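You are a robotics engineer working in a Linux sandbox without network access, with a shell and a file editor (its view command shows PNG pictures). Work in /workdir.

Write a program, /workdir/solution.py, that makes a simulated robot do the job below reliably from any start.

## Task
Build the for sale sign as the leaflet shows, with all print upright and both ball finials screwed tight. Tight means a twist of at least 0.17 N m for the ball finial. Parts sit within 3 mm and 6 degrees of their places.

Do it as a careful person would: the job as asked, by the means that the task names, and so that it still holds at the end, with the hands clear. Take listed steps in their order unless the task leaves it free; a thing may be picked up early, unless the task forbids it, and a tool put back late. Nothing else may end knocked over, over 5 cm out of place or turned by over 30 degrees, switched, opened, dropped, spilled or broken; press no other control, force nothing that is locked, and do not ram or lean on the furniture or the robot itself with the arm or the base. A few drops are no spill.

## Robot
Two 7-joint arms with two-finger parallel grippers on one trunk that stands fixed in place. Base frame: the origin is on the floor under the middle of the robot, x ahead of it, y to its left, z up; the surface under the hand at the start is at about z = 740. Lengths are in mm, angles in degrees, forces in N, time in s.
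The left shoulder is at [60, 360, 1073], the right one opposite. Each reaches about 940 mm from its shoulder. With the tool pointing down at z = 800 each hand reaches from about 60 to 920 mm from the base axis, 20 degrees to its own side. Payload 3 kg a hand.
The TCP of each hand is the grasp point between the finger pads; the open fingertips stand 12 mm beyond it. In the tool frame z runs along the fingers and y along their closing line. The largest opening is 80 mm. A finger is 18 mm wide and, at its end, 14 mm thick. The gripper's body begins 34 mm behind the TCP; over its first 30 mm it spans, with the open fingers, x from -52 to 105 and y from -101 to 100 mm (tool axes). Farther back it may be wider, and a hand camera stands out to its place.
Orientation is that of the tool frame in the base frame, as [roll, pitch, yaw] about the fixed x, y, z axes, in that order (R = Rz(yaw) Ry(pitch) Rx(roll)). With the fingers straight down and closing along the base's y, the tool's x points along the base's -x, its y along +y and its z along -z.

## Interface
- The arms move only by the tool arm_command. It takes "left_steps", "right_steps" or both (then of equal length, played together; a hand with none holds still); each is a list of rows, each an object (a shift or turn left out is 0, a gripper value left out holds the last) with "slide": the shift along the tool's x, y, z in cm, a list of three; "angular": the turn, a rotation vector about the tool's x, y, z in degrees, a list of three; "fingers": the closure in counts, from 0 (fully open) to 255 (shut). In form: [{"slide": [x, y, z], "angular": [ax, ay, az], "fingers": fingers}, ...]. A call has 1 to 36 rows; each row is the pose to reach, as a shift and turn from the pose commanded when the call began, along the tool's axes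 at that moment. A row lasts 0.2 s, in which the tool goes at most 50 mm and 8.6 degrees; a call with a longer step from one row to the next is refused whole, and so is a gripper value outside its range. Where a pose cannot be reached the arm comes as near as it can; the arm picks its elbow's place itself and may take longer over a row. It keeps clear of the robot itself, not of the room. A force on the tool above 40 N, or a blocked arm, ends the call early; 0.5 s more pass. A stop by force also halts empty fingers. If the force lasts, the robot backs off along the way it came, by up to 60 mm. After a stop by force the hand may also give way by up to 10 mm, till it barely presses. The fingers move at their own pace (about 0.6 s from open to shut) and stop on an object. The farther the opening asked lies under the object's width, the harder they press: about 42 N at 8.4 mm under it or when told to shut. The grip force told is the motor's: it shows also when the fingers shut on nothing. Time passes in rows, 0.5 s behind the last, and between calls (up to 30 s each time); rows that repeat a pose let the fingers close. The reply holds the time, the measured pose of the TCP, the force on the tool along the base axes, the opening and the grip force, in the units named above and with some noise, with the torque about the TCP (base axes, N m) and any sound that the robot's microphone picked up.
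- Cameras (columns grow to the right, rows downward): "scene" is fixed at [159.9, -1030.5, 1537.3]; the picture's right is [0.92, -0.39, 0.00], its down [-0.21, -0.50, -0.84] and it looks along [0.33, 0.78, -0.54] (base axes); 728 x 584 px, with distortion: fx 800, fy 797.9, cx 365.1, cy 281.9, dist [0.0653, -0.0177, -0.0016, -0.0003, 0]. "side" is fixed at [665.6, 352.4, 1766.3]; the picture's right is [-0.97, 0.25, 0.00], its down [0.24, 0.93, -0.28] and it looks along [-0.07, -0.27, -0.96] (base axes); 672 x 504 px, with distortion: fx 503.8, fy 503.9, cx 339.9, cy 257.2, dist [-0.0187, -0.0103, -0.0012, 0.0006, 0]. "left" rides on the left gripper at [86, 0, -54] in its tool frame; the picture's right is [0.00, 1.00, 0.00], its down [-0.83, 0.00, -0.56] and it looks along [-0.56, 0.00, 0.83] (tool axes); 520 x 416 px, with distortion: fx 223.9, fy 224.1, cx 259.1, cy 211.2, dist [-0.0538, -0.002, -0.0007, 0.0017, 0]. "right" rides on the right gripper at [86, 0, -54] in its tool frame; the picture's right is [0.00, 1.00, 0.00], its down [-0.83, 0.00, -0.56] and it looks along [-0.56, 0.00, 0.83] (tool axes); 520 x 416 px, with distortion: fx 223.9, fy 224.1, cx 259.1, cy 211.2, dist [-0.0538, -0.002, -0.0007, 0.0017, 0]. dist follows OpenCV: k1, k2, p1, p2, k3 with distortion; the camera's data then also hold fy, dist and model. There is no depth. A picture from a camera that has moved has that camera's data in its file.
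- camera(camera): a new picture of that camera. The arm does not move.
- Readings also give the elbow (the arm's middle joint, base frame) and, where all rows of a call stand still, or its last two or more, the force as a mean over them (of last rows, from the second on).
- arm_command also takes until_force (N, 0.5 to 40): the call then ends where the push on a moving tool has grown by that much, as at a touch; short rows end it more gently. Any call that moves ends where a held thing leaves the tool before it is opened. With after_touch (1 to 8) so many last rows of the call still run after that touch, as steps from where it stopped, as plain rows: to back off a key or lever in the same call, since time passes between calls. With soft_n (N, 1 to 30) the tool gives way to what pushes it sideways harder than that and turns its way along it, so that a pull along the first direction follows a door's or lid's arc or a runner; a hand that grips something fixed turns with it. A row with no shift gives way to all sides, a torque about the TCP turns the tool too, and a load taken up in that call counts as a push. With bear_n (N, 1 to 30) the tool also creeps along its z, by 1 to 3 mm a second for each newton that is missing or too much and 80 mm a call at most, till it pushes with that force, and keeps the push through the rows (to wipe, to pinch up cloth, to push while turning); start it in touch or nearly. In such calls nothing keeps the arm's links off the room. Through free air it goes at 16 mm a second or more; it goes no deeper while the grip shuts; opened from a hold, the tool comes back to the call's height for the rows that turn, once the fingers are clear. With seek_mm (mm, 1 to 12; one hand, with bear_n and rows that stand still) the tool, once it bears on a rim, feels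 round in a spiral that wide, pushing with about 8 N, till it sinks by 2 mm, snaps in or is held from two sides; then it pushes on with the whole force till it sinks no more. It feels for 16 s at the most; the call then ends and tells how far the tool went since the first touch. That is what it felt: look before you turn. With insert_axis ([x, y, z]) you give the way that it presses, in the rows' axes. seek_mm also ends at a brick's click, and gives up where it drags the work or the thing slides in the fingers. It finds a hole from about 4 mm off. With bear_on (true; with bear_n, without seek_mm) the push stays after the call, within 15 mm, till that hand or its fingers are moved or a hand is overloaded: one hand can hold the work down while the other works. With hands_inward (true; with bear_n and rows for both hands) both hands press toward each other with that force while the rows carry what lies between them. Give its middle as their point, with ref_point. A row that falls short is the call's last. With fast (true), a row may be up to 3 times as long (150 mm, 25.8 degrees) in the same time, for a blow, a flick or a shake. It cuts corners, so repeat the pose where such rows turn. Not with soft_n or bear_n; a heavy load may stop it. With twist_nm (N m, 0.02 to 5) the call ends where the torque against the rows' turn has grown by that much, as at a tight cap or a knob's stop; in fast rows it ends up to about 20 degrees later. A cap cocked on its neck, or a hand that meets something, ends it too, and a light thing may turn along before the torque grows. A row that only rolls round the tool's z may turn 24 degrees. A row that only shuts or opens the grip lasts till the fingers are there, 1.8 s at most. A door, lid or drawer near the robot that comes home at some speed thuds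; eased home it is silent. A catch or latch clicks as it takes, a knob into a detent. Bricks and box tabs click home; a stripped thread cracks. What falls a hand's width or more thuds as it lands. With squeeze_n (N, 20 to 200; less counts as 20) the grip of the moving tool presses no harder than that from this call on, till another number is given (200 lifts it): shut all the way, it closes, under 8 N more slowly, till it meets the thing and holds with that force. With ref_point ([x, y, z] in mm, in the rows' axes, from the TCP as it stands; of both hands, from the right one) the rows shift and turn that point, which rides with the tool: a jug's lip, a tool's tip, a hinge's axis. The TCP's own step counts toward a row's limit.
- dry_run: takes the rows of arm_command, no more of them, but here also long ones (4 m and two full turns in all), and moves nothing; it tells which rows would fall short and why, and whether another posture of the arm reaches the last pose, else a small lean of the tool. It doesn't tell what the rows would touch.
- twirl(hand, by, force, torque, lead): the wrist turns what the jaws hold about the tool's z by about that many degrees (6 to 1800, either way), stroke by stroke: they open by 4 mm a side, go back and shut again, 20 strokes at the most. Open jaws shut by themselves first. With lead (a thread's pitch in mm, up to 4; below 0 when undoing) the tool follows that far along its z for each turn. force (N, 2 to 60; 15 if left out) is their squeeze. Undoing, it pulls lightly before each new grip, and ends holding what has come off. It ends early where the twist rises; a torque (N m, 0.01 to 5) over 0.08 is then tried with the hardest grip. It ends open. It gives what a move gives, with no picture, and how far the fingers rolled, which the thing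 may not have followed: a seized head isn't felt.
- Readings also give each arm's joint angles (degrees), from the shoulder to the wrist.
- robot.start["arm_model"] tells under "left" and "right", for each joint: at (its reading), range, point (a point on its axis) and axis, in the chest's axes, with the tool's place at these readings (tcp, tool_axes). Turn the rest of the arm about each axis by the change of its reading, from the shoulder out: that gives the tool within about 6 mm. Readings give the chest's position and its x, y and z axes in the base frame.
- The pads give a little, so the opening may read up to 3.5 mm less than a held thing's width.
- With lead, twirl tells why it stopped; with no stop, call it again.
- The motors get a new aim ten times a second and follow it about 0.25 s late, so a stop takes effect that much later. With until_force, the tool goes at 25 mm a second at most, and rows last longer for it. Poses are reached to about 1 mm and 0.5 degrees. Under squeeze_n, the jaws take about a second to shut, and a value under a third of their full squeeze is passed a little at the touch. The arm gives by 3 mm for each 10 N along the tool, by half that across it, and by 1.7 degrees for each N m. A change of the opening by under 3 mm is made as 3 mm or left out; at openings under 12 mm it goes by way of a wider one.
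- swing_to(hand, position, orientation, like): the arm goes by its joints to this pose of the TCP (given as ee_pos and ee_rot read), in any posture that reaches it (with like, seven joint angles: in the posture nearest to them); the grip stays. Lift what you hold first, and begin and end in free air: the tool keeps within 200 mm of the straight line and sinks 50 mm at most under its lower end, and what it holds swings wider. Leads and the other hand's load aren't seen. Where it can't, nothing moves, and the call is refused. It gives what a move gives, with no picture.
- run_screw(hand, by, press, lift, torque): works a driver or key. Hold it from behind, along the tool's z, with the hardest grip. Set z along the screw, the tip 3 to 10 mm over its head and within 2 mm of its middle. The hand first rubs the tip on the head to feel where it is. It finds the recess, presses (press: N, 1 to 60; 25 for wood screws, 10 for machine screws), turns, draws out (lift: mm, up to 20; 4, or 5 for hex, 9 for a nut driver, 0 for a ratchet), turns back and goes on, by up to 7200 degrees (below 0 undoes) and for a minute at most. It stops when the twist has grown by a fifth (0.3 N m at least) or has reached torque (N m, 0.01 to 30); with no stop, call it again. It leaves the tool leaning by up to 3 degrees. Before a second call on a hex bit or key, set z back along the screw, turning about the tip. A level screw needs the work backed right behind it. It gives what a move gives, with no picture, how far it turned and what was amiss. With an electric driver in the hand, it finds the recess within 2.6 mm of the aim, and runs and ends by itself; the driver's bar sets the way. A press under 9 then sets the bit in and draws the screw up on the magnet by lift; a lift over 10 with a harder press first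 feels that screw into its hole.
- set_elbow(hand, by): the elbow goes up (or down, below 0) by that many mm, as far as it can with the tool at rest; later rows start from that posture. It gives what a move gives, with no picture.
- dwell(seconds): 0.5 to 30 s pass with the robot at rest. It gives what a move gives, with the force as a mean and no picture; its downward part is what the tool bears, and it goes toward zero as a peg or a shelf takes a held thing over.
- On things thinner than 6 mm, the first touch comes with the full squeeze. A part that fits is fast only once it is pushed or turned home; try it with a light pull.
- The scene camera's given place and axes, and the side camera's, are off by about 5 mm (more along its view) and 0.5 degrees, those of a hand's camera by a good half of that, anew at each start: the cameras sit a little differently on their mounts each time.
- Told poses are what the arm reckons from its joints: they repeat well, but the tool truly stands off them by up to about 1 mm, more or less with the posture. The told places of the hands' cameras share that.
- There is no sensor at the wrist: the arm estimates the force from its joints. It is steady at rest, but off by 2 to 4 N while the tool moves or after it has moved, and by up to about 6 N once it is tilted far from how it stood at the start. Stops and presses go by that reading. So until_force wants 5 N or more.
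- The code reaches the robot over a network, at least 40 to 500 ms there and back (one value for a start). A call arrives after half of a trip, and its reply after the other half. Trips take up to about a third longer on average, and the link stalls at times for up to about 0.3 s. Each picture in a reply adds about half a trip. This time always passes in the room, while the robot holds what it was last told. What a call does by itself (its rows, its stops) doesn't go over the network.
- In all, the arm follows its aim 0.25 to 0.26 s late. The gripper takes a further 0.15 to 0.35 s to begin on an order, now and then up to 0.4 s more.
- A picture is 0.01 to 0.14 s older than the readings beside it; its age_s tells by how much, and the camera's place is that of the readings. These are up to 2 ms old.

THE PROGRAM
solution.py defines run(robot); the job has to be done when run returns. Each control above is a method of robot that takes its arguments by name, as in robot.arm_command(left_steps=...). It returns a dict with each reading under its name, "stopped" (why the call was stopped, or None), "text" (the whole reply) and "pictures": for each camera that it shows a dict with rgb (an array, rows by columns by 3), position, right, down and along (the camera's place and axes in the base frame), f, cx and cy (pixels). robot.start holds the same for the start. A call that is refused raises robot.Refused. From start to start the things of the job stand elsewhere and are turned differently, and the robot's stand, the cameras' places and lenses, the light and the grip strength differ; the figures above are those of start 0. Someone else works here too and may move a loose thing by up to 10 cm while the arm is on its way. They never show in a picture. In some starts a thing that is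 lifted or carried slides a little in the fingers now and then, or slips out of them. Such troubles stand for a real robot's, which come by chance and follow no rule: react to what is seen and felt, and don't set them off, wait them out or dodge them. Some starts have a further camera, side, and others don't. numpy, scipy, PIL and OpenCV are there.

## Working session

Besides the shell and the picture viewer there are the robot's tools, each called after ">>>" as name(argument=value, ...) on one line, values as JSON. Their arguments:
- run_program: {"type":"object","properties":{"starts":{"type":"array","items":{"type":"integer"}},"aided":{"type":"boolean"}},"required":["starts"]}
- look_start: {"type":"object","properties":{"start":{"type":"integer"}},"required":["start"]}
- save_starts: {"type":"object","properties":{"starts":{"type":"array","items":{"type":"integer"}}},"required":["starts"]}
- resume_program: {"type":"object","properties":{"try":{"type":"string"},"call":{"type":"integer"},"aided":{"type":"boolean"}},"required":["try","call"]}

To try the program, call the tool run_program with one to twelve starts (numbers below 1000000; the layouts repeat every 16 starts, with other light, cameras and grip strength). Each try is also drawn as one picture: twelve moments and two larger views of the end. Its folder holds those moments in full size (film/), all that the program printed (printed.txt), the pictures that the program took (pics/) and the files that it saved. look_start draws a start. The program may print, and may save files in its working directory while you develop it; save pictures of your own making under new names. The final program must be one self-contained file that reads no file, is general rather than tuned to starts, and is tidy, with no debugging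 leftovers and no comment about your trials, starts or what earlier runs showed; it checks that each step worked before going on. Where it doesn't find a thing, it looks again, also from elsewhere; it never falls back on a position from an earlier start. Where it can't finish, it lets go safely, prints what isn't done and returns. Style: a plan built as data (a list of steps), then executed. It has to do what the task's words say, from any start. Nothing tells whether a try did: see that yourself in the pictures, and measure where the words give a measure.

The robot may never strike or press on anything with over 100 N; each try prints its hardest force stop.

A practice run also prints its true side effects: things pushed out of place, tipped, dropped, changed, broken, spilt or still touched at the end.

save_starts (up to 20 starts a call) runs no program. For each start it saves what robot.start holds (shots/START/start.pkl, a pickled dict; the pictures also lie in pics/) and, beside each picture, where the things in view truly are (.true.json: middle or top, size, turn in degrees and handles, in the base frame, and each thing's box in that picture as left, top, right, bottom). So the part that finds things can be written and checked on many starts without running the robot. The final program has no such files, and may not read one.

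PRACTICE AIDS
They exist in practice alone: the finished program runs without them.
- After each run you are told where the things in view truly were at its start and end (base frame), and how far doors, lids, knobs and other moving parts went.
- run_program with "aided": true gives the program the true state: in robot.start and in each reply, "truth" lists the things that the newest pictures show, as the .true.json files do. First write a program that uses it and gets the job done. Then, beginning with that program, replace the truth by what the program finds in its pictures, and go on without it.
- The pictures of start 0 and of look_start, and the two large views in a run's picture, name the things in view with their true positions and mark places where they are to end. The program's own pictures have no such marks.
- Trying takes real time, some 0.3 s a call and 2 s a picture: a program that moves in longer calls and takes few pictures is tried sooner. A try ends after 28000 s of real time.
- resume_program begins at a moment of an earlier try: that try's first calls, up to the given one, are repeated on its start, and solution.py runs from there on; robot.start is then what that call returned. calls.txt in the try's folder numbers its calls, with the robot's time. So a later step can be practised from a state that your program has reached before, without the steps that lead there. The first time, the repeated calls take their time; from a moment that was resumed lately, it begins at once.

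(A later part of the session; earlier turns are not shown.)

```bash
cd /workdir && head -300 src/d_planner.py
```

```text
# ---------------------------------------------------------------- choosing grips and ways

TRANSIT = 1100.0        # height of the TCP while an arm swings
MEETING = (480.0, 0.0, 1150.0)      # where one hand gives a part to the other
STAND_OFF = 130.0       # from how far a hand comes straight at a part that the other holds
FINGER_ROOM = 5.0       # the least by which the fingers open wider than the part
REGRIP_COST = 25.0
AWKWARD = 20.0          # a pick that costs more is made early, while there is room for it
LOOSE = ("rail", "holder", "pack", "finial")

Grips = namedtuple("Grips", "tools width cost bearing zone")
Site = namedtuple("Site", "poses costs slide")
# Reach: an arm swings to its perch in the posture `joints`, and goes on straight over `hover` to `tool`.
Reach = namedtuple("Reach", "cost part tool hover perch joints")
Choice = namedtuple("Choice", "cost side grip width reach")
# Move: where a held part goes next: to its "seat", to the "table", or to the other "hand", the taker.
Move = namedtuple("Move", "cost goal reach taker", defaults=[None])


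def some(grips, index):
    return Grips(*(values[index] for values in grips))


def grip_spots(low, high, size):
    """Places for the TCP along one side of a face; in some the fingertips end just short of the far side."""
    middle = (low + high) / 2
    if high - low < 10:
        return middle + np.array([0, 3.5, -3.5, 12.6 - size / 2, size / 2 - 12.6])
    inset = np.array([d for d in (-5, -2, 1, 5, 10) if d < (high - low) / 2])
    offset = np.array([d for d in (-60, -40, -20, -10, 0, 10, 20, 40, 60) if abs(d) < (high - low) / 2 - 12 or d == 0])
    return np.concatenate([low + inset, high - inset, middle + offset])


@functools.lru_cache(None)
def grips_of(kind):
    """All ways to pinch a kind of thing, as tool poses in its frame."""
    pad = np.array(list(itertools.product(np.linspace(-8, 8, 9), [0], np.linspace(-6, 11, 10))))
    found = []
    for k in [k for k in range(kind.round, 3) if kind.size[k] < 70]:
        low, high = bounds(kind.boxes[0])
        closing = np.eye(3)[k]
        low[k] = high[k] = (low[k] + high[k]) / 2
        if kind.round:
            low[:2], high[:2] = -3 * (1 - closing[:2]), 3 * (1 - closing[:2])
        if k < 2:
            high[2] = kind.neck
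        spots = np.array(list(itertools.product(*([low[i]] if i == k else grip_spots(low[i], high[i], kind.size[i])
                                                  for i in range(3)))))
        zones = np.digitize((spots - (low + high) / 2) / kind.size, (-0.21, 0.21)) @ (1, 3, 9)
        most = np.prod(np.minimum(np.delete(high - low, k) / 19, 1))
        for bearing, (angle, flip) in enumerate(itertools.product(np.arange(0, 360, 7.5), (1, -1)), 100 * k):
            way = spun(closing * angle) @ np.roll(closing, 1)
            tools = pose(spots, np.c_[np.cross(flip * closing, way), flip * closing, way])
            touch = pad @ tools[0, :3, :3].T + spots[:, None]
            hold = np.minimum(((touch > low - 1e-6) & (touch < high + 1e-6)).all(2).mean(1) / most, 1)
            cost = 8 * (1 - hold) ** 2 + np.linalg.norm(spots[:, :2], axis=1) / 25 + 4 * (k == 2)
            found += [(tools[i], kind.size[k], cost[i], bearing, zones[i]) for i in np.nonzero(hold > 0.33)[0]]
    grips = Grips(*map(np.array, zip(*found)))
    return some(grips, clearance(grips.tools[:, None] @ HAND, kind.boxes) > 1)


def shortlist(groups, cost, each):
    """Indices of the cheapest few in each group."""
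    order = np.lexsort((cost, groups))
    order = order[np.isfinite(cost[order])]
    return order[np.arange(len(order)) - np.searchsorted(groups[order], groups[order]) < each]


def cheapest(ways):
    return min(filter(None, ways), key=lambda way: way.cost, default=None)


def unlike(choices, count):
    """The cheapest choices, leaving out those that are much like a cheaper one."""
    kept = []
    for choice in sorted(choices, key=lambda choice: choice.cost):
        if len(kept) < count and not any(other.side == choice.side and alike(other.grip, choice.grip) for other in kept):
            kept.append(choice)
    return kept


def site_at(kind, at, slide=0.0):
    return Site(at @ kind.turns, np.zeros(len(kind.turns)), slide)


def site_of(part):
    """Where a part is to be picked. A board in the rack has play and may be leaned a little."""
    site = site_at(part.kind, part.pose)
    if part.name not in ("strip", "panel", "plate") or not part.holder:
        return site
    leans = np.array([0, -2.5, 2.5, -5, 5])
    poses = (site.poses[:, None] @ pose(rot=turn("x", leans))).reshape(-1, 4, 4)
    return site._replace(poses=poses, costs=np.tile(abs(leans) ** 2 / 2 + abs(leans), len(site.poses)))


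def askew(part):
    """Wide grips on a lying round part, with a site at which it counts as turned a little."""
    grips, about = grips_of(part.kind), pose(part.middle())
    lying = part.kind.round and abs(part.pose[2, 2]) < 0.5
    grips = some(grips, (grips.width == part.kind.size[1]) & lying)
    poses = about @ pose(rot=turn("z", np.array([-35, -20, 0, 20, 35]))) @ inv(about) @ part.pose
    return grips._replace(width=np.full(len(grips.width), 45.0)), Site(poses, np.array([4, 1, 0, 1, 4]), 0.0)


def other_side(side):
    return "left" if side == "right" else "right"


def room_between(giver, takers):
    """The gap between a hand on a part and each of the hands that might come for it, also while they part."""
    grips, widths = np.array([taker.grip for taker in takers]), np.array([taker.width for taker in takers])
    gaps = np.where(grips[:, :3, 2] @ giver.grip[:3, 2] < 0.4, 12.0, 0.0)
    for coming, going in ((0, 0), (25, 0), (0, 25), (55, 0), (0, 55)):
        live = np.nonzero(gaps > 2)[0]
        hands = (grips[live] @ pose((0, 0, -coming)))[:, None] @ hand_boxes(widths[live] + 14)
        held = giver.grip @ pose((0, 0, -going)) @ hand_boxes(giver.width + 14)
        gaps[live] = np.minimum(gaps[live], clearance(hands, held, 12.0))
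    return gaps


def crowding(gaps):
    return np.where(gaps > 2, (12 - gaps) ** 2 / 20, np.inf)


class Planner:
    """Chooses arm, grip and way for each part, among the things as they are known."""

    def __init__(self, chains, things, clutter=NO_BOXES, shunned=()):
        self.chains, self.things, self.clutter = chains, things, clutter
        self.shunned = list(shunned)        # tool poses at which something has failed
        self.base = next(thing for thing in things if thing.name == "base")

    def obstacles(self, *but):
        known = [thing.boxes() for thing in self.things if thing.pose is not None and thing not in but]
        return np.concatenate([TABLE_TOP[None], self.clutter, *known])

    def sign(self):
        return [thing for thing in self.things if thing.fitted]

    def sky(self):
        """A height above all the work."""
        tops = [bounds(thing.boxes())[1][0, 2] for thing in self.sign() if thing.pose is not None]
        return 12 + max(tops, default=TABLE)

    def seat(self, step):
        return site_at(KINDS[step.part], self.base.pose @ pose(step.seat), step.slide)

    def spare(self, name):
        return [thing for thing in self.things if thing.name == name and not thing.fitted]

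    # ---- one hand at one site

    def hand_room(self, part, grips, site, least=0.4):
        """For each grip and each pose of the site: the cost for the hand, and the lowest tool pose it may take."""
        tools = site.poses @ grips.tools[:, None]
        cost = np.full(tools.shape[:2], np.inf)
        g, s = np.nonzero((abs(tools[..., 2, 1]) < (0.14 if part.kind.round else 1)) & (tools[..., 2, 2] < -0.42))
        obstacles = self.obstacles(part)
        for lift in np.linspace(0, site.slide, 9 if site.slide else 1):
            raised = moved(tools[g, s], (0, 0, lift))
            gap = clearance(raised[:, None] @ hand_boxes(grips.width[g] + FINGER_ROOM), obstacles, 5.0)
            free = gap > (least if lift == site.slide else 0.4)
            tilt = np.degrees(np.arccos(-raised[free, 2, 2].clip(-1, 1)))
            slid = 12 * (lift / site.slide) ** 2 if site.slide else 0
            cost[g[free], s[free]] = site.costs[s[free]] + (tilt / 35) ** 2 + (5 - gap[free]) ** 2 / 6 + slid
            tools[g[free], s[free]] = raised[free]
            g, s = g[~free], s[~free]
        return cost + 10 * sum(alike(tools, failed) for failed in self.shunned), tools

    def stretch(self, side, tools):
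        slack = self.chains[side].slack(tools)
        return np.where(slack > 3, np.maximum(0, 30 - slack) ** 2 / 100, np.inf)

    def perches(self, side, hovers):
        """Poses high above the hover poses, drawn in as far as the arm's reach needs."""
        chain = self.chains[side]
        perches = hovers.copy()
        perches[:, 2, 3] = np.maximum(TRANSIT, hovers[:, 2, 3] + 50)
        inward = unit((chain.shoulder - perches[:, :3, 3]) * (1, 1, 0))
        perches[:, :3, 3] += inward * np.clip(25 - chain.slack(perches), 0, 70)[:, None]
        return perches

    def arm_room(self, side, tools, ways, obstacles):
        """The strain of an arm that comes to the tool poses by ways (from near to far), and its posture at the farthest."""
        chain = self.chains[side]
        joints, strain = chain.solve(tools)
        gap = link_clearance(chain, joints, obstacles)
        strain += np.where(gap > 6, (30 - gap) ** 2 / 50, np.inf)
        for farther in ways:
            ok = np.isfinite(strain)
            there, more = chain.solve(farther[ok], joints[ok])
            more[(abs(there - joints[ok]).max(1, initial=0) > 50) | (link_clearance(chain, there, obstacles) < 6)] = np.inf
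            joints[ok], strain[ok] = there, np.maximum(strain[ok], more)
        return strain, joints

    def from_above(self, side, tools, hovers, obstacles):
        """The strain of an arm that comes down from its perch over the hover to the tool pose, with perch and posture."""
        perches = self.perches(side, hovers)
        strain, joints = self.arm_room(side, tools, (hovers, perches), obstacles)
        return strain, perches, joints

    def reaches(self, side, part, grips, site, cost, tools):
        """The best way for one arm to the site with each grip (None where it has none)."""
        cost = cost + self.stretch(side, tools)
        g, s = np.nonzero(np.isfinite(cost))
        low = tools[g, s]
        held = low @ inv(grips.tools[g])
        foot = bounds(np.concatenate([held[:, None] @ part.kind.boxes, low[:, None] @ hand_boxes(0)], 1))[0][..., 2].min(1)
        hovers = pose(np.outer(np.maximum(self.sky() - foot, 20), UP)) @ low
        strain, perches, joints = self.from_above(side, low, hovers, self.obstacles(part))
        total = cost[g, s] + strain
        best = [None] * len(cost)
        for i in np.argsort(-total):
            if np.isfinite(total[i]):
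                best[g[i]] = Reach(total[i], site.poses[s[i]], low[i], hovers[i], perches[i], joints[i])
        return best

    def ways(self, side, part, grips, site, least=0.4):
        return self.reaches(side, part, grips, site, *self.hand_room(part, grips, site, least))

    def choices(self, part, sites, grips=None, varied=False):
        """Promising grips with which an arm reaches all of the sites, each with its way to the first."""
        grips = grips or grips_of(part.kind)
        rooms = [self.hand_room(part, grips, site) for site in sites]
        found = []
        for side in self.chains:
            guess = grips.cost + sum((cost + self.stretch(side, tools)).min(1) for cost, tools in rooms)
            index = shortlist(27 * grips.bearing + grips.zone, guess, 1) if varied else shortlist(grips.bearing, guess, 3)
            ways = [self.reaches(side, part, some(grips, index), site, cost[index], tools[index])
                    for site, (cost, tools) in zip(sites, rooms)]
            found += [Choice(grips.cost[i] + sum(way.cost for way in row), side, grips.tools[i], grips.width[i], row[0])
                      for i, row in zip(index, zip(*ways)) if all(row)]
        return found

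    def with_grips(self, part, choices, site, least=0.4):
        """Each of the choices whose grip also serves at another site, with its way there."""
        for side in self.chains:
            own = [choice for choice in choices if choice.side == side]
            if own:
                grips = Grips(np.array([choice.grip for choice in own]), np.array([choice.width for choice in own]), 0, 0, 0)
                yield from ((choice, way) for choice, way in zip(own, self.ways(side, part, grips, site, least)) if way)

    def ease(self, part):
        """The cost of the easiest way to take a part."""
        return min((choice.reach.cost for choice in self.choices(part, [site_of(part)])), default=np.inf)

    def fetch(self, part):
        """A wide grip on a lying round part, and the pose to which it slides the part nearer; or None."""
        grips, site = askew(part)
        found = []
        for choice, length in itertools.product(self.choices(part, [site], grips), (50, 25)):
            shift = length * unit((self.chains[choice.side].shoulder - part.middle()) * (1, 1, 0)) + UP
            end = moved(choice.reach.tool, shift)
            load = np.concatenate([end @ hand_boxes(50), moved(part.boxes(), shift)])
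            if clearance(load[None], self.obstacles(part)[1:])[0] > 3:
                found.append((choice._replace(cost=choice.cost + 100 / length), end))
        return min(found, key=lambda way: way[0].cost, default=None)

    # ---- changing the grip

    def open_sites(self, part, rests, keep_free=NO_BOXES):
        """Sites on the bare table where a part may be set down, resting in one of some ways."""
        kind = part.kind
        obstacles = np.concatenate([self.obstacles(part)[1:], keep_free])
        spots = np.array(list(itertools.product(range(400, 761, 30), range(-450, 451, 30), [TABLE])))
        room = clearance(pose(spots)[:, None] @ block((2, 2, 100)), obstacles, kind.size.max() / 2 + 80)
        for y in (0, np.clip(part.pose[1, 3], -300, 300)):
            spot = spots[(room - np.linalg.norm(spots[:, :2] - (540, y), axis=1) / 5).argmax()]
            room[np.linalg.norm(spots - spot, axis=1) < 100] = -np.inf
            for rest in rests:
                for yaw in np.arange(0, 360 if rest[2, 2] < 0.9 else 360 / len(kind.turns), 45):
                    at = kind.resting(turn("z", yaw) @ rest, *spot[:2])
                    if clearance((at @ kind.boxes)[None], obstacles, 25.0)[0] > 20:
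                        yield site_at(kind, at)

    def relays(self, part, starts, later, goal, keep_free=NO_BOXES, detour=np.inf):
        """Starts with moves to the table from which a second grip, among the things as they will be, leads to the goal.

        detour: the cost of a place from which no single grip does.
        """
        twin = later.things[self.things.index(part)]
        ends = later.choices(twin, [goal])
        rests = [np.eye(3)] * part.kind.stands + [turn("y", 90)] * part.kind.round
        for site in self.open_sites(part, rests, keep_free):
            rest = min((end.cost + way.cost for end, way in later.with_grips(twin, ends, site)), default=detour)
            if rest < np.inf:
                for start, way in self.with_grips(part, starts, site):
                    yield start, Move(REGRIP_COST + way.cost + rest, "table", way)

    def meeting(self, part, giver, taker):
        """The move by which one hand brings a part to where the other takes it; or None."""
        middles = pose(MEETING, Rotation.random(1500, random_state=0).as_matrix()) @ inv(part.kind.centre)
        gives, takes = middles @ giver.grip, middles @ taker.grip
        away = np.sign(self.chains[taker.side].shoulder[1])
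        cost = sum(4 * np.maximum(tools[:, 2, 2], 0) ** 2 + 3 * sense * tools[:, 1, 2] + 2 - tools[:, 0, 2]
                   for tools, sense in ((gives, -away), (takes, away))) + 6
        index = np.argsort(cost)[:90]
        cost, postures, balls = cost[index] / 3, [], []
        for side, tools in ((giver.side, gives[index]), (taker.side, takes[index])):
```

```bash
cd /workdir && tail -n +301 src/d_planner.py
```

```text
            strain, joints = self.arm_room(side, tools, [tools @ pose((0, 0, -STAND_OFF))], self.obstacles(part))
            near = self.chains[side].solve(tools, joints)[0]
            cost += strain
            postures.append((near, joints))
            balls.append(link_balls(self.chains[side], near))
        (one, radii), (other, _) = balls
        cost[(np.linalg.norm(one[:, :, None] - other[:, None], axis=-1) - radii[:, None] - radii).min((1, 2)) < 40] = np.inf
        cost += 10 * sum(alike(gives[index], failed) for failed in self.shunned)
        best = cost.argmin()
        if cost[best] == np.inf:
            return None
        at, give, take = (poses[index[best]] for poses in (middles, gives, takes))
        back = take @ pose((0, 0, -STAND_OFF))
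        taker = taker._replace(reach=Reach(0.0, at, take, back, back, postures[1][1][best]))
        return Move(REGRIP_COST + cost[best] + taker.cost, "hand", Reach(0.0, at, give, give, give, postures[0][0][best]), taker)

    def handovers(self, part, starts, goal):
        """Starts with moves to the other hand, from which the goal is reached in as few handovers as can be."""
        turns, grips = part.kind.turns[::3 if part.kind.round else 2], grips_of(part.kind)
        ends = [end._replace(grip=spin @ end.grip) for end in self.choices(part, [goal], varied=True) for spin in turns]
        spare = [i for i in shortlist(27 * grips.bearing + grips.zone, grips.cost, 1) if grips.bearing[i] % 100 // 2 % 3 == 0]
        for _ in range(3):
            pairs = []
            for start in unlike(starts, 50):
                takers = [end for end in ends if end.side != start.side]
                extra = crowding(room_between(start, takers)) if takers else []
                pairs += [(start, taker) for taker in
                          unlike([end._replace(cost=end.cost + more) for end, more in zip(takers, extra) if more < np.inf], 3)]
            pairs.sort(key=lambda pair: pair[0].cost + pair[1].cost)
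            found = list(itertools.islice(((start, move) for start, taker in pairs[:60]
                                           if (move := self.meeting(part, start, taker))), 6))
            if found or not ends:
                return found
            feeders = []
            for side in self.chains:
                mids = [Choice(grips.cost[i], other_side(side), grips.tools[i], grips.width[i], None) for i in spare]
                rest = np.min([np.full(len(mids), np.inf)] + [end.cost + crowding(room_between(end, mids))
                                                              for end in unlike([e for e in ends if e.side == side], 12)], 0)
                feeders += [mid._replace(cost=mid.cost + REGRIP_COST + more) for mid, more in zip(mids, rest) if more < np.inf]
            ends = feeders
        return []

    def regrips(self, part, starts, goal):
        found = list(self.relays(part, starts, self, goal))
        return found if found and part.name == "finial" else found + self.handovers(part, starts, goal)

    # ---- whole ways

    def route(self, part, goal):
        """The best grip with which to take a part that has to go to a goal; or None."""
        found = self.choices(part, [site_of(part), goal])
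        if not found or cheapest(found).cost > REGRIP_COST + 10:
            starts = self.choices(part, [site_of(part)], varied=True)
            found += [start._replace(cost=start.cost + move.cost) for start, move in self.regrips(part, starts, goal)]
        return cheapest(found)

    def onward(self, part, held, goal):
        """The next move for a part that an arm holds; or None."""
        found = [Move(way.cost, "seat", way) for _, way in self.with_grips(part, [held], goal, -1.5)]
        if not found or found[0].cost > REGRIP_COST + 25:
            found += [move for _, move in self.regrips(part, [held], goal)]
        return cheapest(found)

    def put_away(self, part, held):
        """A move that lays a held part on the table in any way; or None."""
        rests = [turn("x", 90), turn("x", -90), turn("y", 90), turn("y", -90)] + [np.eye(3), turn("x", 180)] * (not part.kind.tip)
        return cheapest(Move(way.cost + (site.poses[0] @ part.kind.centre)[2, 3] - TABLE, "table", way)
                        for site in self.open_sites(part, rests) for _, way in self.with_grips(part, [held], site, -1.5))

    def upright_reach(self, part, at, height):
        """Side and way for a hand that comes straight down on a part, with room to turn round its axis."""
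        tools = at @ pose((0, 0, height), pointing(np.arange(0, 360, 15.0)))
        found = []
        for side, chain in self.chains.items():
            hovers = moved(tools, (0, 0, 45))
            strain, perches, joints = self.from_above(side, tools, hovers, self.obstacles(part))
            cost = strain + self.stretch(side, tools) + ((joints[:, 6] - (chain.low[6] + chain.high[6]) / 2) / 60) ** 2
            i = cost.argmin()
            found.append((side, Reach(cost[i], at, tools[i], hovers[i], perches[i], joints[i])))
        return min(found, key=lambda way: way[1].cost)

    # ---- places to look from

    def lookouts(self, side, points, distance, dip, blinds, busy=NO_BOXES, facing=None):
        """Ways for a hand to places from which its camera sees some points, the best first; each well apart from the others.

        It should look from about a distance and dip, and if asked along a line. blinds hide the view. busy: the other arm.
        """
        grid = itertools.product(range(0, 360, 15), (-25, -12, 0, 12, 25), range(0, 360, 45), (0.85, 1.0, 1.25, 1.55))
        yaw, steeper, roll, farther = np.array(list(grid), float).T
        sights = pointing(yaw, 90 - dip - steeper)
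        eyes = points.mean(0) - sights[..., 2] * distance * farther[:, None]
        rots = sights @ turn("z", roll) @ turn("y", 25)
        tools = pose(eyes - rots @ LENS, rots)
        cost = self.stretch(side, tools) + (steeper / 15) ** 2 + 6 * abs(farther - 0.95) + 2 * (1 + rots[:, 2, 2]) ** 2
        if facing is not None:
            cost += (np.degrees(np.arccos(abs(sights[..., 2] @ facing).clip(0, 1))) / 28) ** 2
        live = np.nonzero((cost < 20) & (rots[:, 2, 2] < 0.3))[0]
        hovers = tools.copy()
        hovers[:, 2, 3] = np.maximum(tools[:, 2, 3], TRANSIT - 50)
        obstacles = np.concatenate([self.obstacles(), busy])
        for part in (0.0, 0.35, 0.7, 1.0):
            on_the_way = tools[live] + part * (self.perches(side, hovers[live]) - tools[live])
            live = live[clearance(on_the_way[:, None] @ hand_boxes(80), obstacles, 30.0) > 28]
        unseen = hidden(eyes[live, None], points, blinds).mean(1)
        cost[live] += np.where(unseen < 0.65, 12 * unseen, np.inf)
        live = live[shortlist(yaw[live], cost[live], 25)]
        strain, perches, joints = self.from_above(side, tools[live], hovers[live], obstacles)
        cost = cost[live] + strain + 10 * sum(alike(tools[live], failed) for failed in self.shunned)
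        while cost.min(initial=np.inf) < 40:
            i = cost.argmin()
            yield Reach(cost[i], None, tools[live[i]], hovers[live[i]], perches[i], joints[i])
            cost[sights[live, :, 2] @ sights[live[i], :, 2] > np.cos(np.radians(40))] = np.inf

    # ---- looking ahead

    def ahead(self, at, count, left=None):
        """The table as it will be with the base at this pose, once the first steps of the plan are done."""
        later = Planner(self.chains, [copy.copy(thing) for thing in self.things], self.clutter, self.shunned)
        shift_along(later.things, later.base, at)
        for step in pending(self.things):
            if isinstance(step, Fit) and PLAN.index(step) < count:
                part = next(twin for thing, twin in zip(self.things, later.things)
                            if twin.name == step.part and not twin.fitted and thing is not left)
                part.pose, part.fitted, part.steps = at @ pose(step.seat), True, (step,)
        return later

    def sweep(self, goal):
        return np.array([between(self.base.pose, goal, part) for part in np.linspace(0, 1, 7)]) @ self.base.kind.boxes[0]

    def outlook(self, part, at):
        """The table as it will be when a part has its turn, with the base at this pose, and the part's seat."""
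        step = [step for step in pending(self.things) if isinstance(step, Fit) and step.part == part.name][-1]
        later = self.ahead(at, PLAN.index(step), part)
        return later, later.seat(step)

    def loose(self):
        return [thing for thing in self.things if thing.name in LOOSE and not thing.fitted and thing.pose is not None]

    def hemmed_in(self, at):
        """The loose parts that will be hard to get at when their turn comes, with the base at this pose."""
        laters = [(part, self.outlook(part, at)[0]) for part in self.loose()]
        return [part for part, later in laters if later.ease(later.things[self.things.index(part)]) > AWKWARD]

    def hauls(self, goal):
        """Ways for both hands, each on a rod, to slide the base to a pose; or None."""
        path = np.array([between(self.base.pose, goal, part) for part in np.linspace(0, 1, 4)])
        yaws, leans = np.array(list(itertools.product(range(0, 360, 15), (0, -20, -40, 20)))).T
        obstacles, pairs = self.obstacles(*self.sign()), []
        for rods in (RODS, RODS[::-1]):
            found = []
            for (side, chain), x in zip(self.chains.items(), rods):
                tools = path[:, None] @ pose((x, 40, 160), pointing(yaws, leans))
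                hovers = moved(tools[0], (0, 0, 60))
                cost, perches, joints = self.from_above(side, tools[0], hovers, obstacles)
                pulls = unit(np.diff(tools[..., :3, 3], axis=0))
                slippery = 10 * (1 - (pulls * tools[1:, :, :3, 1]).sum(-1) ** 2).mean(0) + abs(leans) / 40
                hands, postures = tools[:, :, None] @ hand_boxes(40), [joints]
                for tool, hand in zip(tools, hands):
                    now, strain = chain.solve(tool, postures[-1])
                    blocked = (clearance(hand, obstacles) < 5) | (abs(now - postures[-1]).max(1) > 50)
                    cost = np.where(blocked, np.inf, np.maximum(cost, strain + self.stretch(side, tool)))
                    postures.append(now)
                found.append([(Reach(cost[i] + slippery[i], goal, tools[0, i], hovers[i], perches[i], joints[i]),
                               hands[0, i], link_balls(chain, np.array(postures)[:, i]))
                              for i in np.argsort(cost + slippery)[:40] if cost[i] < 15])
            pairs += itertools.product(*found)
        for (left, hand, (a, radii)), (right, other, (b, _)) in sorted(pairs, key=lambda pair: pair[0][0].cost + pair[1][0].cost):
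            links = np.linalg.norm(a[:, :, None] - b[:, None], axis=-1) - radii[:, None] - radii
            if links.min() > 50 and clearance(hand[None], other, 50.0)[0] > 40:
                return dict(zip(self.chains, (left, right)))
        return None


class Siting:
    """Finds the nearest place for the base at which the arms reach every seat."""

    def __init__(self, planner):
        self.planner = planner
        self.loose = planner.loose()
        fixed = [thing for thing in planner.things if thing not in self.loose]
        self.fixed = Planner(planner.chains, fixed, planner.clutter).obstacles(*planner.sign())[1:]
        self.bare = planner.ahead(planner.base.pose, 0)
        for thing, twin in zip(planner.things, self.bare.things):
            twin.pose = twin.pose if thing in fixed else None
        self.tries = {count: self.worth_trying(count) for count, step in enumerate(PLAN) if isinstance(step, Fit)}
        self.tests = [functools.partial(self.seating, count) for count in range(len(PLAN))]
        for part in self.loose:
            if self.bare.ease(part) > AWKWARD:
                self.tests.append(functools.partial(self.taking, part, self.worth_taking(part)))

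    def worth_trying(self, count):
        """Arms and grips for a step; the cost of each includes that of getting the part into the grip."""
        step, now = PLAN[count], self.planner
        later = now.ahead(now.base.pose, count)
        part = later.spare(step.part)[0]
        sign, grips = Planner(now.chains, later.sign()), grips_of(part.kind)
        index = shortlist(grips.bearing, grips.cost + sign.hand_room(part, grips, sign.seat(step))[0].min(1), 1)
        price = 12.0 if part.holder and step.part != "strip" else 0.0
        regripped = [Choice(grips.cost[i] + price, side, grips.tools[i], grips.width[i], None)
                     for side in now.chains for i in index]
        direct = later.choices(part, [site_of(part)]) if price else []
        return [[choice._replace(cost=choice.cost - choice.reach.cost) for choice in direct], regripped]

    def worth_taking(self, part):
        """Choices and sites with which a loose part could be taken if the base and the posts were gone."""
        free = self.bare.ahead(moved(self.bare.base.pose, (0, 0, -500)), 2)
        return [(free.choices(part, [site], grips), site, price)
                for grips, site, price in ((grips_of(part.kind), site_of(part), 0.0), (*askew(part), 5.0))]

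    def taking(self, part, tries, at):
        """The cost of taking a hemmed-in part before or after the posts are up."""
        laters = [self.bare.ahead(at, count) for count in (0, 2)]
        return min([100.0] + [price + way.cost for later in laters for choices, site, price in tries
                              for _, way in later.with_grips(part, choices, site)])

    def seating(self, count, at):
        """The cost of a step of the plan."""
        step, later = PLAN[count], self.bare.ahead(at, count)
        if isinstance(step, Screw):
            return 2 * later.upright_reach(None, at @ pose(step.seat), 21)[1].cost
        part, cost = later.spare(step.part)[0], np.inf
        for choices in self.tries[count]:
            if choices and cost > 8 + cheapest(choices).cost:
                cost = min([cost] + [choice.cost + way.cost for choice, way in later.with_grips(part, choices, later.seat(step))])
        return cost

    def burden(self, at, limit):
        """How awkward the job is with the base at a pose; inf from the limit on."""
        total = 0.0
        for index, test in enumerate(self.tests):
            total += max(0.0, test(at) - 8)
            if total >= limit:
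                self.tests.insert(0, self.tests.pop(index))
                return np.inf
        return total

    def best(self):
        """The pose for the base."""
        start = self.planner.base.pose
        best, least = start, min(self.burden(start, 200.0), 200.0)
        moves = np.array(list(itertools.product(range(-240, 61, 30), range(-180, 181, 30), range(-90, 91, 15))), float)
        parts = np.linspace(0, 1, 7)[1:, None, None] * moves
        shifts = start[:3, 3] + parts * (1, 1, 0)
        paths = pose(shifts, turn("z", parts[..., 2]) @ start[:3, :3]).swapaxes(0, 1)
        sweeps = paths @ self.planner.base.kind.boxes[0]
        price = 35 + np.hypot(moves[:, 0], moves[:, 1]) / 15 + abs(moves[:, 2]) / 6
        for part in self.loose:
            price += 10 * (clearance(sweeps, part.boxes(), 20.0) < 15)
        price[clearance(sweeps, self.fixed, 15.0) < 12] = np.inf
        for index in np.argsort(price)[:500]:
            if price[index] >= least:
                break
            cost = price[index] + self.burden(paths[index, -1], least - price[index])
            if cost < least and self.planner.hauls(paths[index, -1]):
                best, least = paths[index, -1], cost
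        return best
```

```bash
cd /workdir && cat src/f_scene.py; cat dev/ed.py; cat dev/t_pry.py
```

```text
# ---------------------------------------------------------------- what is where

GOOD = 0.5
FREE_PLAY = (4, 4, 4, 5, 5, 5)


def misfit(kind, at, seat):
    """How far a part's middle is from where it is when seated, and by what angle it is turned."""
    return min((apart(at @ kind.centre, seat @ spin @ kind.centre) for spin in kind.turns), key=lambda off: off[1])


def rolled(kind, at):
    """The same pose; a lying round part is counted as rolled so that its y is level."""
    lying = kind.round and abs(at[2, 2]) < 0.7
    return at @ pose(rot=turn("z", lying * np.degrees(np.arctan2(at[2, 1], at[2, 0]))))


def levelled(kind, at):
    """A pose, turned so that the face of the part that looks most nearly up is level."""
    rot = rolled(kind, at)[:3, :3]
    k = abs(rot[2]).argmax()
    up = rot[:, k] * np.sign(rot[2, k])
    return pose(at[:3, 3], spun(unit(np.cross(up, UP)) * np.degrees(np.arccos(min(up[2], 1)))) @ rot)


def preferred(expected, rival):
    """The expected match, unless its rival fits clearly better."""
    better = rival.support > 1.1 * expected.support + 0.03 and rival.score() > 0.85 * expected.score()
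    return rival if better else expected


class Scene:
    """What is known about the things on the table."""

    def __init__(self, mounts):
        self.things = [Thing(name, fitted=True) for name in ("base", "rod", "rod")]
        self.things += [Thing(name) for name in ["rack", "stand", "leaflet"] + [s.part for s in PLAN if isinstance(s, Fit)]]
        for thing in self.named(*KEPT):
            thing.holder = self.named(KEPT[thing.name][0])[0]
        self.base, self.mounts = self.things[0], mounts
        self.backdrops = {}     # for each colour of the parts, where else it shows

    def named(self, *names):
        return [thing for name in names for thing in self.things if thing.name == name]

    def known(self, *but):
        return [thing for thing in self.things if thing.pose is not None and thing not in but]

    def boxes(self, *but):
        return np.concatenate([NO_BOXES] + [thing.boxes() for thing in self.known(*but)])

    def body(self, thing, at=None):
        return Body(thing.kind, thing.pose if at is None else at, self.boxes(thing))

    def match(self, thing, views, play, at=None, pivot=None):
        return Match([self.body(thing, at)], views, play, pivot)

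    def parts(self):
        """The known parts, but for those that are built in for good."""
        return [thing for thing in self.known() if any(thing.name == step.part for step in PLAN)
                and not (thing.steps and self.covered(thing))]

    def group(self, holder):
        """The base, the rack or the stand, and all that it holds."""
        return [holder] + [thing for thing in self.known(holder) if thing.holder is holder or thing.fitted and holder.fitted]

    # ---- at the start

    def find(self, thing, views):
        """Looks for a thing that rests on the table in its usual way, and for all that it holds."""
        contents = [other for other in self.things if other.holder is thing]
        rot = {"finial": turn("y", 90), "leaflet": turn("x", LEAFLET_LEAN)}.get(thing.name, np.eye(3))
        for match in search(thing.kind, thing.kind.resting(rot), views, self.boxes()):
            if match.score() > SEEN and clearance((match.pose @ thing.kind.boxes[:1])[None], self.boxes())[0] > -5:
                thing.pose = match.pose
                if sum(self.find_kept(one, views) - SEEN for one in contents) >= 0:
                    return
                for one in thing, *contents:
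                    one.pose = None

    def find_kept(self, thing, views):
        """Puts a thing in that free place of its holder at which it is seen best; returns how well."""
        holder, foot = thing.holder, KEPT[thing.name][1]
        taken = [other.pose[:2, 3] for other in self.group(holder)[1:]]
        places = [holder.pose @ pose((x, y, foot)) for x, y in PLACES[holder.name]]
        places = [at for at in places if all(np.linalg.norm(at[:2, 3] - other) > 20 for other in taken)]
        scores = [self.match(thing, views, (2, 2, 0, 0, 0, 0), at).slide(axes=(0, 1)).score() for at in places]
        thing.pose = places[np.argmax(scores)]
        return max(scores)

    def survey(self, views, *names):
        """Looks for those of the named things that have not been found yet; returns what is still missing."""
        for thing in self.named(*names):
            if thing.pose is None:
                self.find(thing, views)
        return [thing.name for thing in self.named(*names) if thing.pose is None]

    def calibrate(self, views):
        """Fits the base and the cameras' mounts to the views together; tells whether they all agree."""
        for side in {view.side for view in views}:
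            self.mounts[side] = moved(self.mounts[side], mount_error([view for view in views if view.side == side]))
        match = self.match(self.base, views, (20, 20, 0, 0, 0, 20)).snap(self.mounts)
        self.base.pose = match.pose
        for rod, x in zip(self.named("rod"), RODS):
            rod.pose = match.pose @ pose((x, 40, 16))
        return match.agreement > 0.85

    def note_backdrops(self, views):
        self.backdrops = {colour: backdrop(views, colour, self.boxes()) for colour in {KINDS[step.part].colour for step in PLAN}}

    # ---- later on

    def follow(self, holder, views):
        """Finds the base, the rack or the stand again, with all that it holds; tells whether that worked."""
        group, last, matches = self.group(holder), holder.pose, []
        elsewhere = search(holder.kind, holder.kind.resting(np.eye(3)), views, self.boxes(*group))
        for guess in [last] + [match.pose @ spin for match in elsewhere for spin in holder.kind.turns]:
            shift_along(self.things, holder, guess)
            matches.append(Match([self.body(thing) for thing in group], views, (12, 12, 0, 0, 0, 6)).slide().slide(0.25).snap())
        best = max(matches, key=lambda match: match.score() + 0.1 * (match is matches[0]))
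        log('   follow',holder.name,[round(float(m.score()),2) for m in matches],round(best.agreement,2),(best.pose-last)[:2,3],round(wrapped(yaw_of(best.pose)-yaw_of(last))))  #DEV
        found = best.score() > SEEN and best.agreement > 0.6
        shift_along(self.things, holder, best.pose if found else last)
        return found

    def shows(self, thing, views):
        """Whether the views show a thing where it is known to be."""
        return self.match(thing, views, (3, 3, 0, 0, 0, 2)).slide().score() > SEEN

    def covered(self, part):
        """Whether a fitted part is screwed on or lies under a later one."""
        later = [thing.boxes() for thing in self.known(part) if thing.steps and PLAN.index(thing.steps[0]) > PLAN.index(part.steps[0])]
        return len(part.steps) > 1 or clearance(moved(part.boxes(), 6 * UP)[None], np.concatenate([NO_BOXES, *later]))[0] < -1

    def anchor(self, view, focus):
        """Corrects a view's camera so that it agrees with the sign, most of all near some boxes; tells whether it does."""
        view.fix = np.eye(4)
        match = Match([self.body(thing) for thing in self.group(self.base)], [view], (2.5, 2.5, 2.5, 0.3, 0.3, 0.3),
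                      pose(focus[0, :3, 3], view.camera()[:3, :3]), focus).slide(1.5, (0, 1)).snap()
        shift = carry(match.motion, focus[0, :3, 3]) - focus[0, :3, 3]
        log('   anchor',view.side,shift,'s',round(match.score(),2),round(match.agreement,2),round(match.support,2))  #DEV
        if np.linalg.norm(shift) > 5 or match.score() < 2 * SEEN:
            return False
        view.fix = inv(match.motion)
        return True

    def align(self, views, focus):
        """Makes views agree with the sign, which is taken to stand where the last has it; tells whether any shows it."""
        if self.anchor(views[-1], focus):
            motion, spot = inv(views[-1].fix), focus[0, :3, 3]
            twist = np.r_[(carry(motion, spot) - spot)[:2], 0, 0, 0, yaw_of(motion)]
            shift_along(self.things, self.base, twisted(twist, pose(spot)) @ self.base.pose)
        return any([self.anchor(view, focus) for view in views])

    def sighted(self, part, views, tool):
        """How a hand that comes for a part has to shift sideways and turn; None if the part is not as it was known."""
        pivot = flat(*part.middle(), np.degrees(np.arctan2(-tool[0, 1], tool[1, 1])))
        twist = 0 if part.kind.round and abs(part.pose[2, 2]) > 0.9 else min(6, 200 / part.kind.size.max())
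        near = self.match(part, views, (0, 3, 0, 0, 0, twist), pivot=pivot).slide(1.3, (1, 5)).snap()
        here = self.match(part, views[-1:], (1, 1, 0, 0, 0, 0), near.pose).snap().score()
        others = [pivot @ flat(0, 0, 0, 180) @ inv(pivot) @ part.pose] * (part.name == "finial")
        others += [moved(part.pose, shift * part.pose[:3, 0]) for shift in np.arange(-3, 4) * 28 if abs(shift) < 0.6 * part.kind.size[0]]
        rivals = [self.match(part, views[-1:], (14, 14, 0, 0, 0, 2 * twist), at, pivot).slide().snap() for at in others]
        bar = max(rival.score() * (0.87 if apart(rival.pose, near.pose)[0] > 8 else 0.7) for rival in rivals)
        log('   sighted',(inv(pivot)@near.motion@pivot)[:2,3],round(yaw_of(near.motion),1),'s',round(near.score(),2),round(here,2),'bar',round(bar,2))  #DEV
        return near.motion if here > max(2 * SEEN, bar) else None

    def in_hand(self, part, views, tool, width):
        """The best match for a held part, which may have slid or turned between the fingers."""
        def fitted(angle, span):
            at = twisted(np.array([0, 0, 0, 0, angle, 0]), tool) @ part.pose
            match = self.match(part, views, (slip, 1.5, slip, wobble, slip, wobble), at, tool)
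            return match.slide(1, (1,)).slide(span, (0, 2, 4)).slide(0.7, (1,)).slide(0.25, (0, 2, 4)).snap()
        facing = [view for view in views if abs(unit(view.eye() - part.middle()) @ tool[:3, 1]) > 0.2]
        edge_on = width < 10 and not self.match(part, facing, FREE_PLAY).outlines()
        slip, wobble = 0.1 if edge_on else 5, 2 if width > 30 else 0.5
        near, far = fitted(0, 0.3), fitted(0, 2)
        if not edge_on and (max(near.support, far.support) < GOOD or far.support > near.support + 0.1 or part.name == "finial"):
            turned = [fitted(angle, 2) for angle in (-12, 12, -25, 25, -40, 40, -55, 55, -70, 70)]
            far = max([far] + turned, key=lambda match: match.support * match.score())
        return preferred(near, far)

    def closely(self, part, views, at):
        """The best match for a part near a pose, free to shift and turn in every way."""
        match = self.match(part, views, FREE_PLAY, at, at @ part.kind.centre)
        return match.slide(2, (0, 2, 4)).slide(1, (1, 3, 5)).slide(0.5, (0, 1, 2)).snap()

    def seated(self, part, views, seat):
        """Whether the views show a part in a seat."""
        near = self.match(part, views, np.full(6, 0.6), seat, seat @ part.kind.centre).snap()
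        match = preferred(near, self.closely(part, views, seat))
        off, angle = misfit(part.kind, match.pose, seat)
        angle = np.degrees(np.arccos(match.pose[2, 2].clip(-1, 1))) if part.kind.round else angle
        log('   seated',part.name,(inv(seat@part.kind.centre)@match.pose@part.kind.centre)[:3,3],round(angle,1),'s',round(match.score(),2),round(match.agreement,2),'near',round(near.support,2),round(match.support,2))  #DEV
        return match.score() > SEEN and off < 2.4 and angle < 5

    def clues(self, part, views):
        return [Clues(view, part.kind, self.known(part), self.backdrops[part.kind.colour]) for view in views]

    def traces(self, part, views, last):
        """Rough poses at which a lost part may be, the likeliest first."""
        clues = self.clues(part, views)
        found = [swarm(clues, part.kind, (last @ part.kind.centre)[:3, 3], [last])]
        found += [swarm(clues, part.kind, spot) for spot in likely_spots(clues, part.kind, np.r_[[TABLE_TOP], self.boxes(part)])]
        found.sort(key=lambda trace: -trace[1] / (1 + apart(trace[0], last)[0] / 800))
        log('   traces',part.name,[((at@part.kind.centre)[:3,3],round(float(share),2)) for at,share in found])  #DEV
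        middles = np.array([(at @ part.kind.centre)[:3, 3] for at, _ in found])
        return [at for k, (at, share) in enumerate(found)
                if share > 0.08 and (np.linalg.norm(middles[:k] - middles[k], axis=1) > 15).all()]

    def merit(self, part, match):
        """How credible a match for a loose part is, by the pictures and by what bears the part."""
        kind, at = part.kind, match.pose
        borne = clearance((at @ kind.boxes)[None], np.r_[[TABLE_TOP], self.boxes(part)])[0] < 2.5
        plain = apart(rolled(kind, at), levelled(kind, at))[1] < 3
        tip = Match([Body(kind.tip, at, self.boxes(part))], match.views, np.zeros(6)).score() if kind.tip else 0
        return (match.score() * match.agreement + tip / 2) * (0.7 + 0.2 * borne + 0.1 * (borne and plain))

    def identify(self, part, views, rough, last):
        """The pose of a part as close views show it; or None. Unless its print tells otherwise, it is the way up that it last was."""
        kind, blinds = part.kind, self.boxes(part)
        better, share = swarm(self.clues(part, views), kind, (rough @ kind.centre)[:3, 3], [rough])
        spins = [spin for spin in BOX_TURNS if abs(abs(spin) @ kind.size - kind.size).max() < 11]
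        shapes = {tuple(abs(spin) @ kind.size) + (spin[2, 2] * kind.round,): spin for spin in spins}
        guesses = [at @ kind.centre @ pose(rot=spin) @ inv(kind.centre) for at in (better, rough) for spin in shapes.values()]
        matches = [self.closely(part, views, at) for at in guesses]
        for at in guesses:
            rest = kind.resting(levelled(kind, at)[:3, :3], *(at @ kind.centre)[:2, 3])
            matches.append(self.match(part, views, (10, 10, 0, 0, 0, 10), rest).slide().slide(0.3).snap())
        match = max(matches, key=lambda match: self.merit(part, match))
        log('   identify',part.name,round(float(share),2),[(round(m.score(),2),round(self.merit(part,m),2)) for m in matches])  #DEV
        if share < 0.1 or match.score() < CLEARLY_SEEN:
            return None
        spins = [np.eye(3)] + [spin for spin in spins if abs(abs(spin) @ kind.size - kind.size).max() < 5 and kind.ink]
        ways = [match.pose @ kind.centre @ pose(rot=spin) @ inv(kind.centre) for spin in spins]
        log('   print',[round(float(print_agreement(kind,at,views,blinds))*1000) for at in ways])  #DEV
        found = max(ways, key=lambda at: print_agreement(kind, at, views, blinds) + 0.01 * (at[:3, 2] @ last[:3, 2] > 0.85))
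        return self.settled(part, views, found)

    def settled(self, part, views, at):
        """A measured pose, made exact if the part rests plainly on the table or on top of the base or a holder."""
        kind, level = part.kind, levelled(part.kind, at)
        for height in (0, 20, 24, 28):
            rest = kind.resting(level[:3, :3], *(at @ kind.centre)[:2, 3], TABLE + height)
            off = abs(carry(rest @ kind.boxes[0], CORNERS) - carry(rolled(kind, at) @ kind.boxes[0], CORNERS))[:, 2].max()
            if off < (3.5 if height == 0 else 1.9):
                return self.match(part, views, (2, 2, 0, 0, 0, 3), rest).snap().pose
        return rolled(kind, at)
def sub(f,a,b):
    f=f if '/' in f else next(p for p in __import__('glob').glob('/workdir/src/*.py') if p.split('/')[-1].startswith(f))
    s=open(f).read();assert s.count(a)==1,(s.count(a),f,a);open(f,'w').write(s.replace(a,b))
def between(f,a,b,new):
    "replace from the start of a up to (not including) b"
    f=f if '/' in f else next(p for p in __import__('glob').glob('/workdir/src/*.py') if p.split('/')[-1].startswith(f))
    s=open(f).read();assert s.count(a)==1,(s.count(a),f,a);i=s.index(a);j=s.index(b,i+1) if b else len(s);open(f,'w').write(s[:i]+new+s[j:])
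def run(robot):
    robot=Spy(robot)
    A={s:Arm(robot,s) for s in('left','right')};L=A['left']
    def tr(name,cam='scene'):
        for cam in ('left','scene','side'):
            t=[t for t in robot.camera(camera=cam)['truth'] if NAMES.get(t['name'])==name]
            if t: return (np.array(t[0]['centre']),t[0]['tilt'],t[0]['yaw'])
        return [None]
    A['right'].swing(pose((400,-450,1100),pointing(-45)))
    L.swing(pose((400,450,1100),pointing(0)));rack=(np.array([688,335.]),0,-91);print('rack',rack,'panel',tr('panel'))
    ry=wrapped(rack[2]-90) if abs(wrapped(rack[2]-90))<90 else wrapped(rack[2]+90)
    W=flat(*rack[0][:2],TABLE,ry)@pose((-110,0,0))   # x toward the wall
    ry=0;W=flat(573,-2,TABLE,0)
    L.swing(pose((431,35,1000),pointing(0)));L.grip(0);L.go(pose((431,35,780),pointing(0)));L.lift(-25,3,until_force=6);L.follow([L.aim]*2+line(L.aim,moved(L.aim,(-85,0,0)),6),bear_n=8);L.lift(200)
    def place():
        p=tr('panel');d=(ry+90-p[2]+90)%180-90
        yaw=(p[2]+90+90)%180-90
        L.swing(pose((p[0][0],p[0][1],1000),pointing(yaw)));L.grip(80);L.go(pose(p[0]+(0,0,30),pointing(yaw)));L.lift(-25,3,until_force=6)
        end=pose((*carry(W,(-46-12,0,0))[:2],L.aim[2,3]),pointing(yaw+d))
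        L.follow([L.aim]*2+line(L.aim,end,6),bear_n=8);L.lift(60);print('placed',tr('panel'),'want',end[:2,3],ry+90)
    def attempt(w,r,over):
        def tool(x,z): return W@pose((x-14-w/2,0,z+12),pointing(90))
        L.swing(tool(-115,250));L.grip(w)
        L.go(tool(-112,15));L.lift(-20,1,until_force=5);z0=(inv(W)@L.at)[2,3]-12+0.6
        def at(a):
            c,s=np.cos(np.radians(a)),np.sin(np.radians(a))
            return tool(over-r*c-4.5*s,z0+(r-0.5)*s)
        L.follow(line(L.aim,at(0),4)+[at(a) for a in np.linspace(0,90,25)[1:]]);print(' at',tr('panel'),tr('base')[0],L.stopped,robot.last['left_wrist_force'])
        L.lift(8,2);print(' off',tr('panel'));L.lift(100);robot.dwell(seconds=20);t=tr('panel');print(' later',t)
        if t[0][2]>770:
            L.lift(100);L.go(pose((t[0][0],t[0][1],950),pointing(90)));L.grip(30);L.lift(-130);L.grip(0);L.lift(10);L.go(moved(L.aim,(-40,0,0))@pose(rot=turn('x',15)));L.grip(60);L.lift(100);print(' laid',tr('panel'))
        r=tr('base');print(r)
        W[:]=flat(*r[0][:2],TABLE,r[2]+90)@pose((-65,0,0))
    place();attempt(40,89,0)
    place();attempt(40,89,-1.5)
    place();attempt(0,89,1.5)
```

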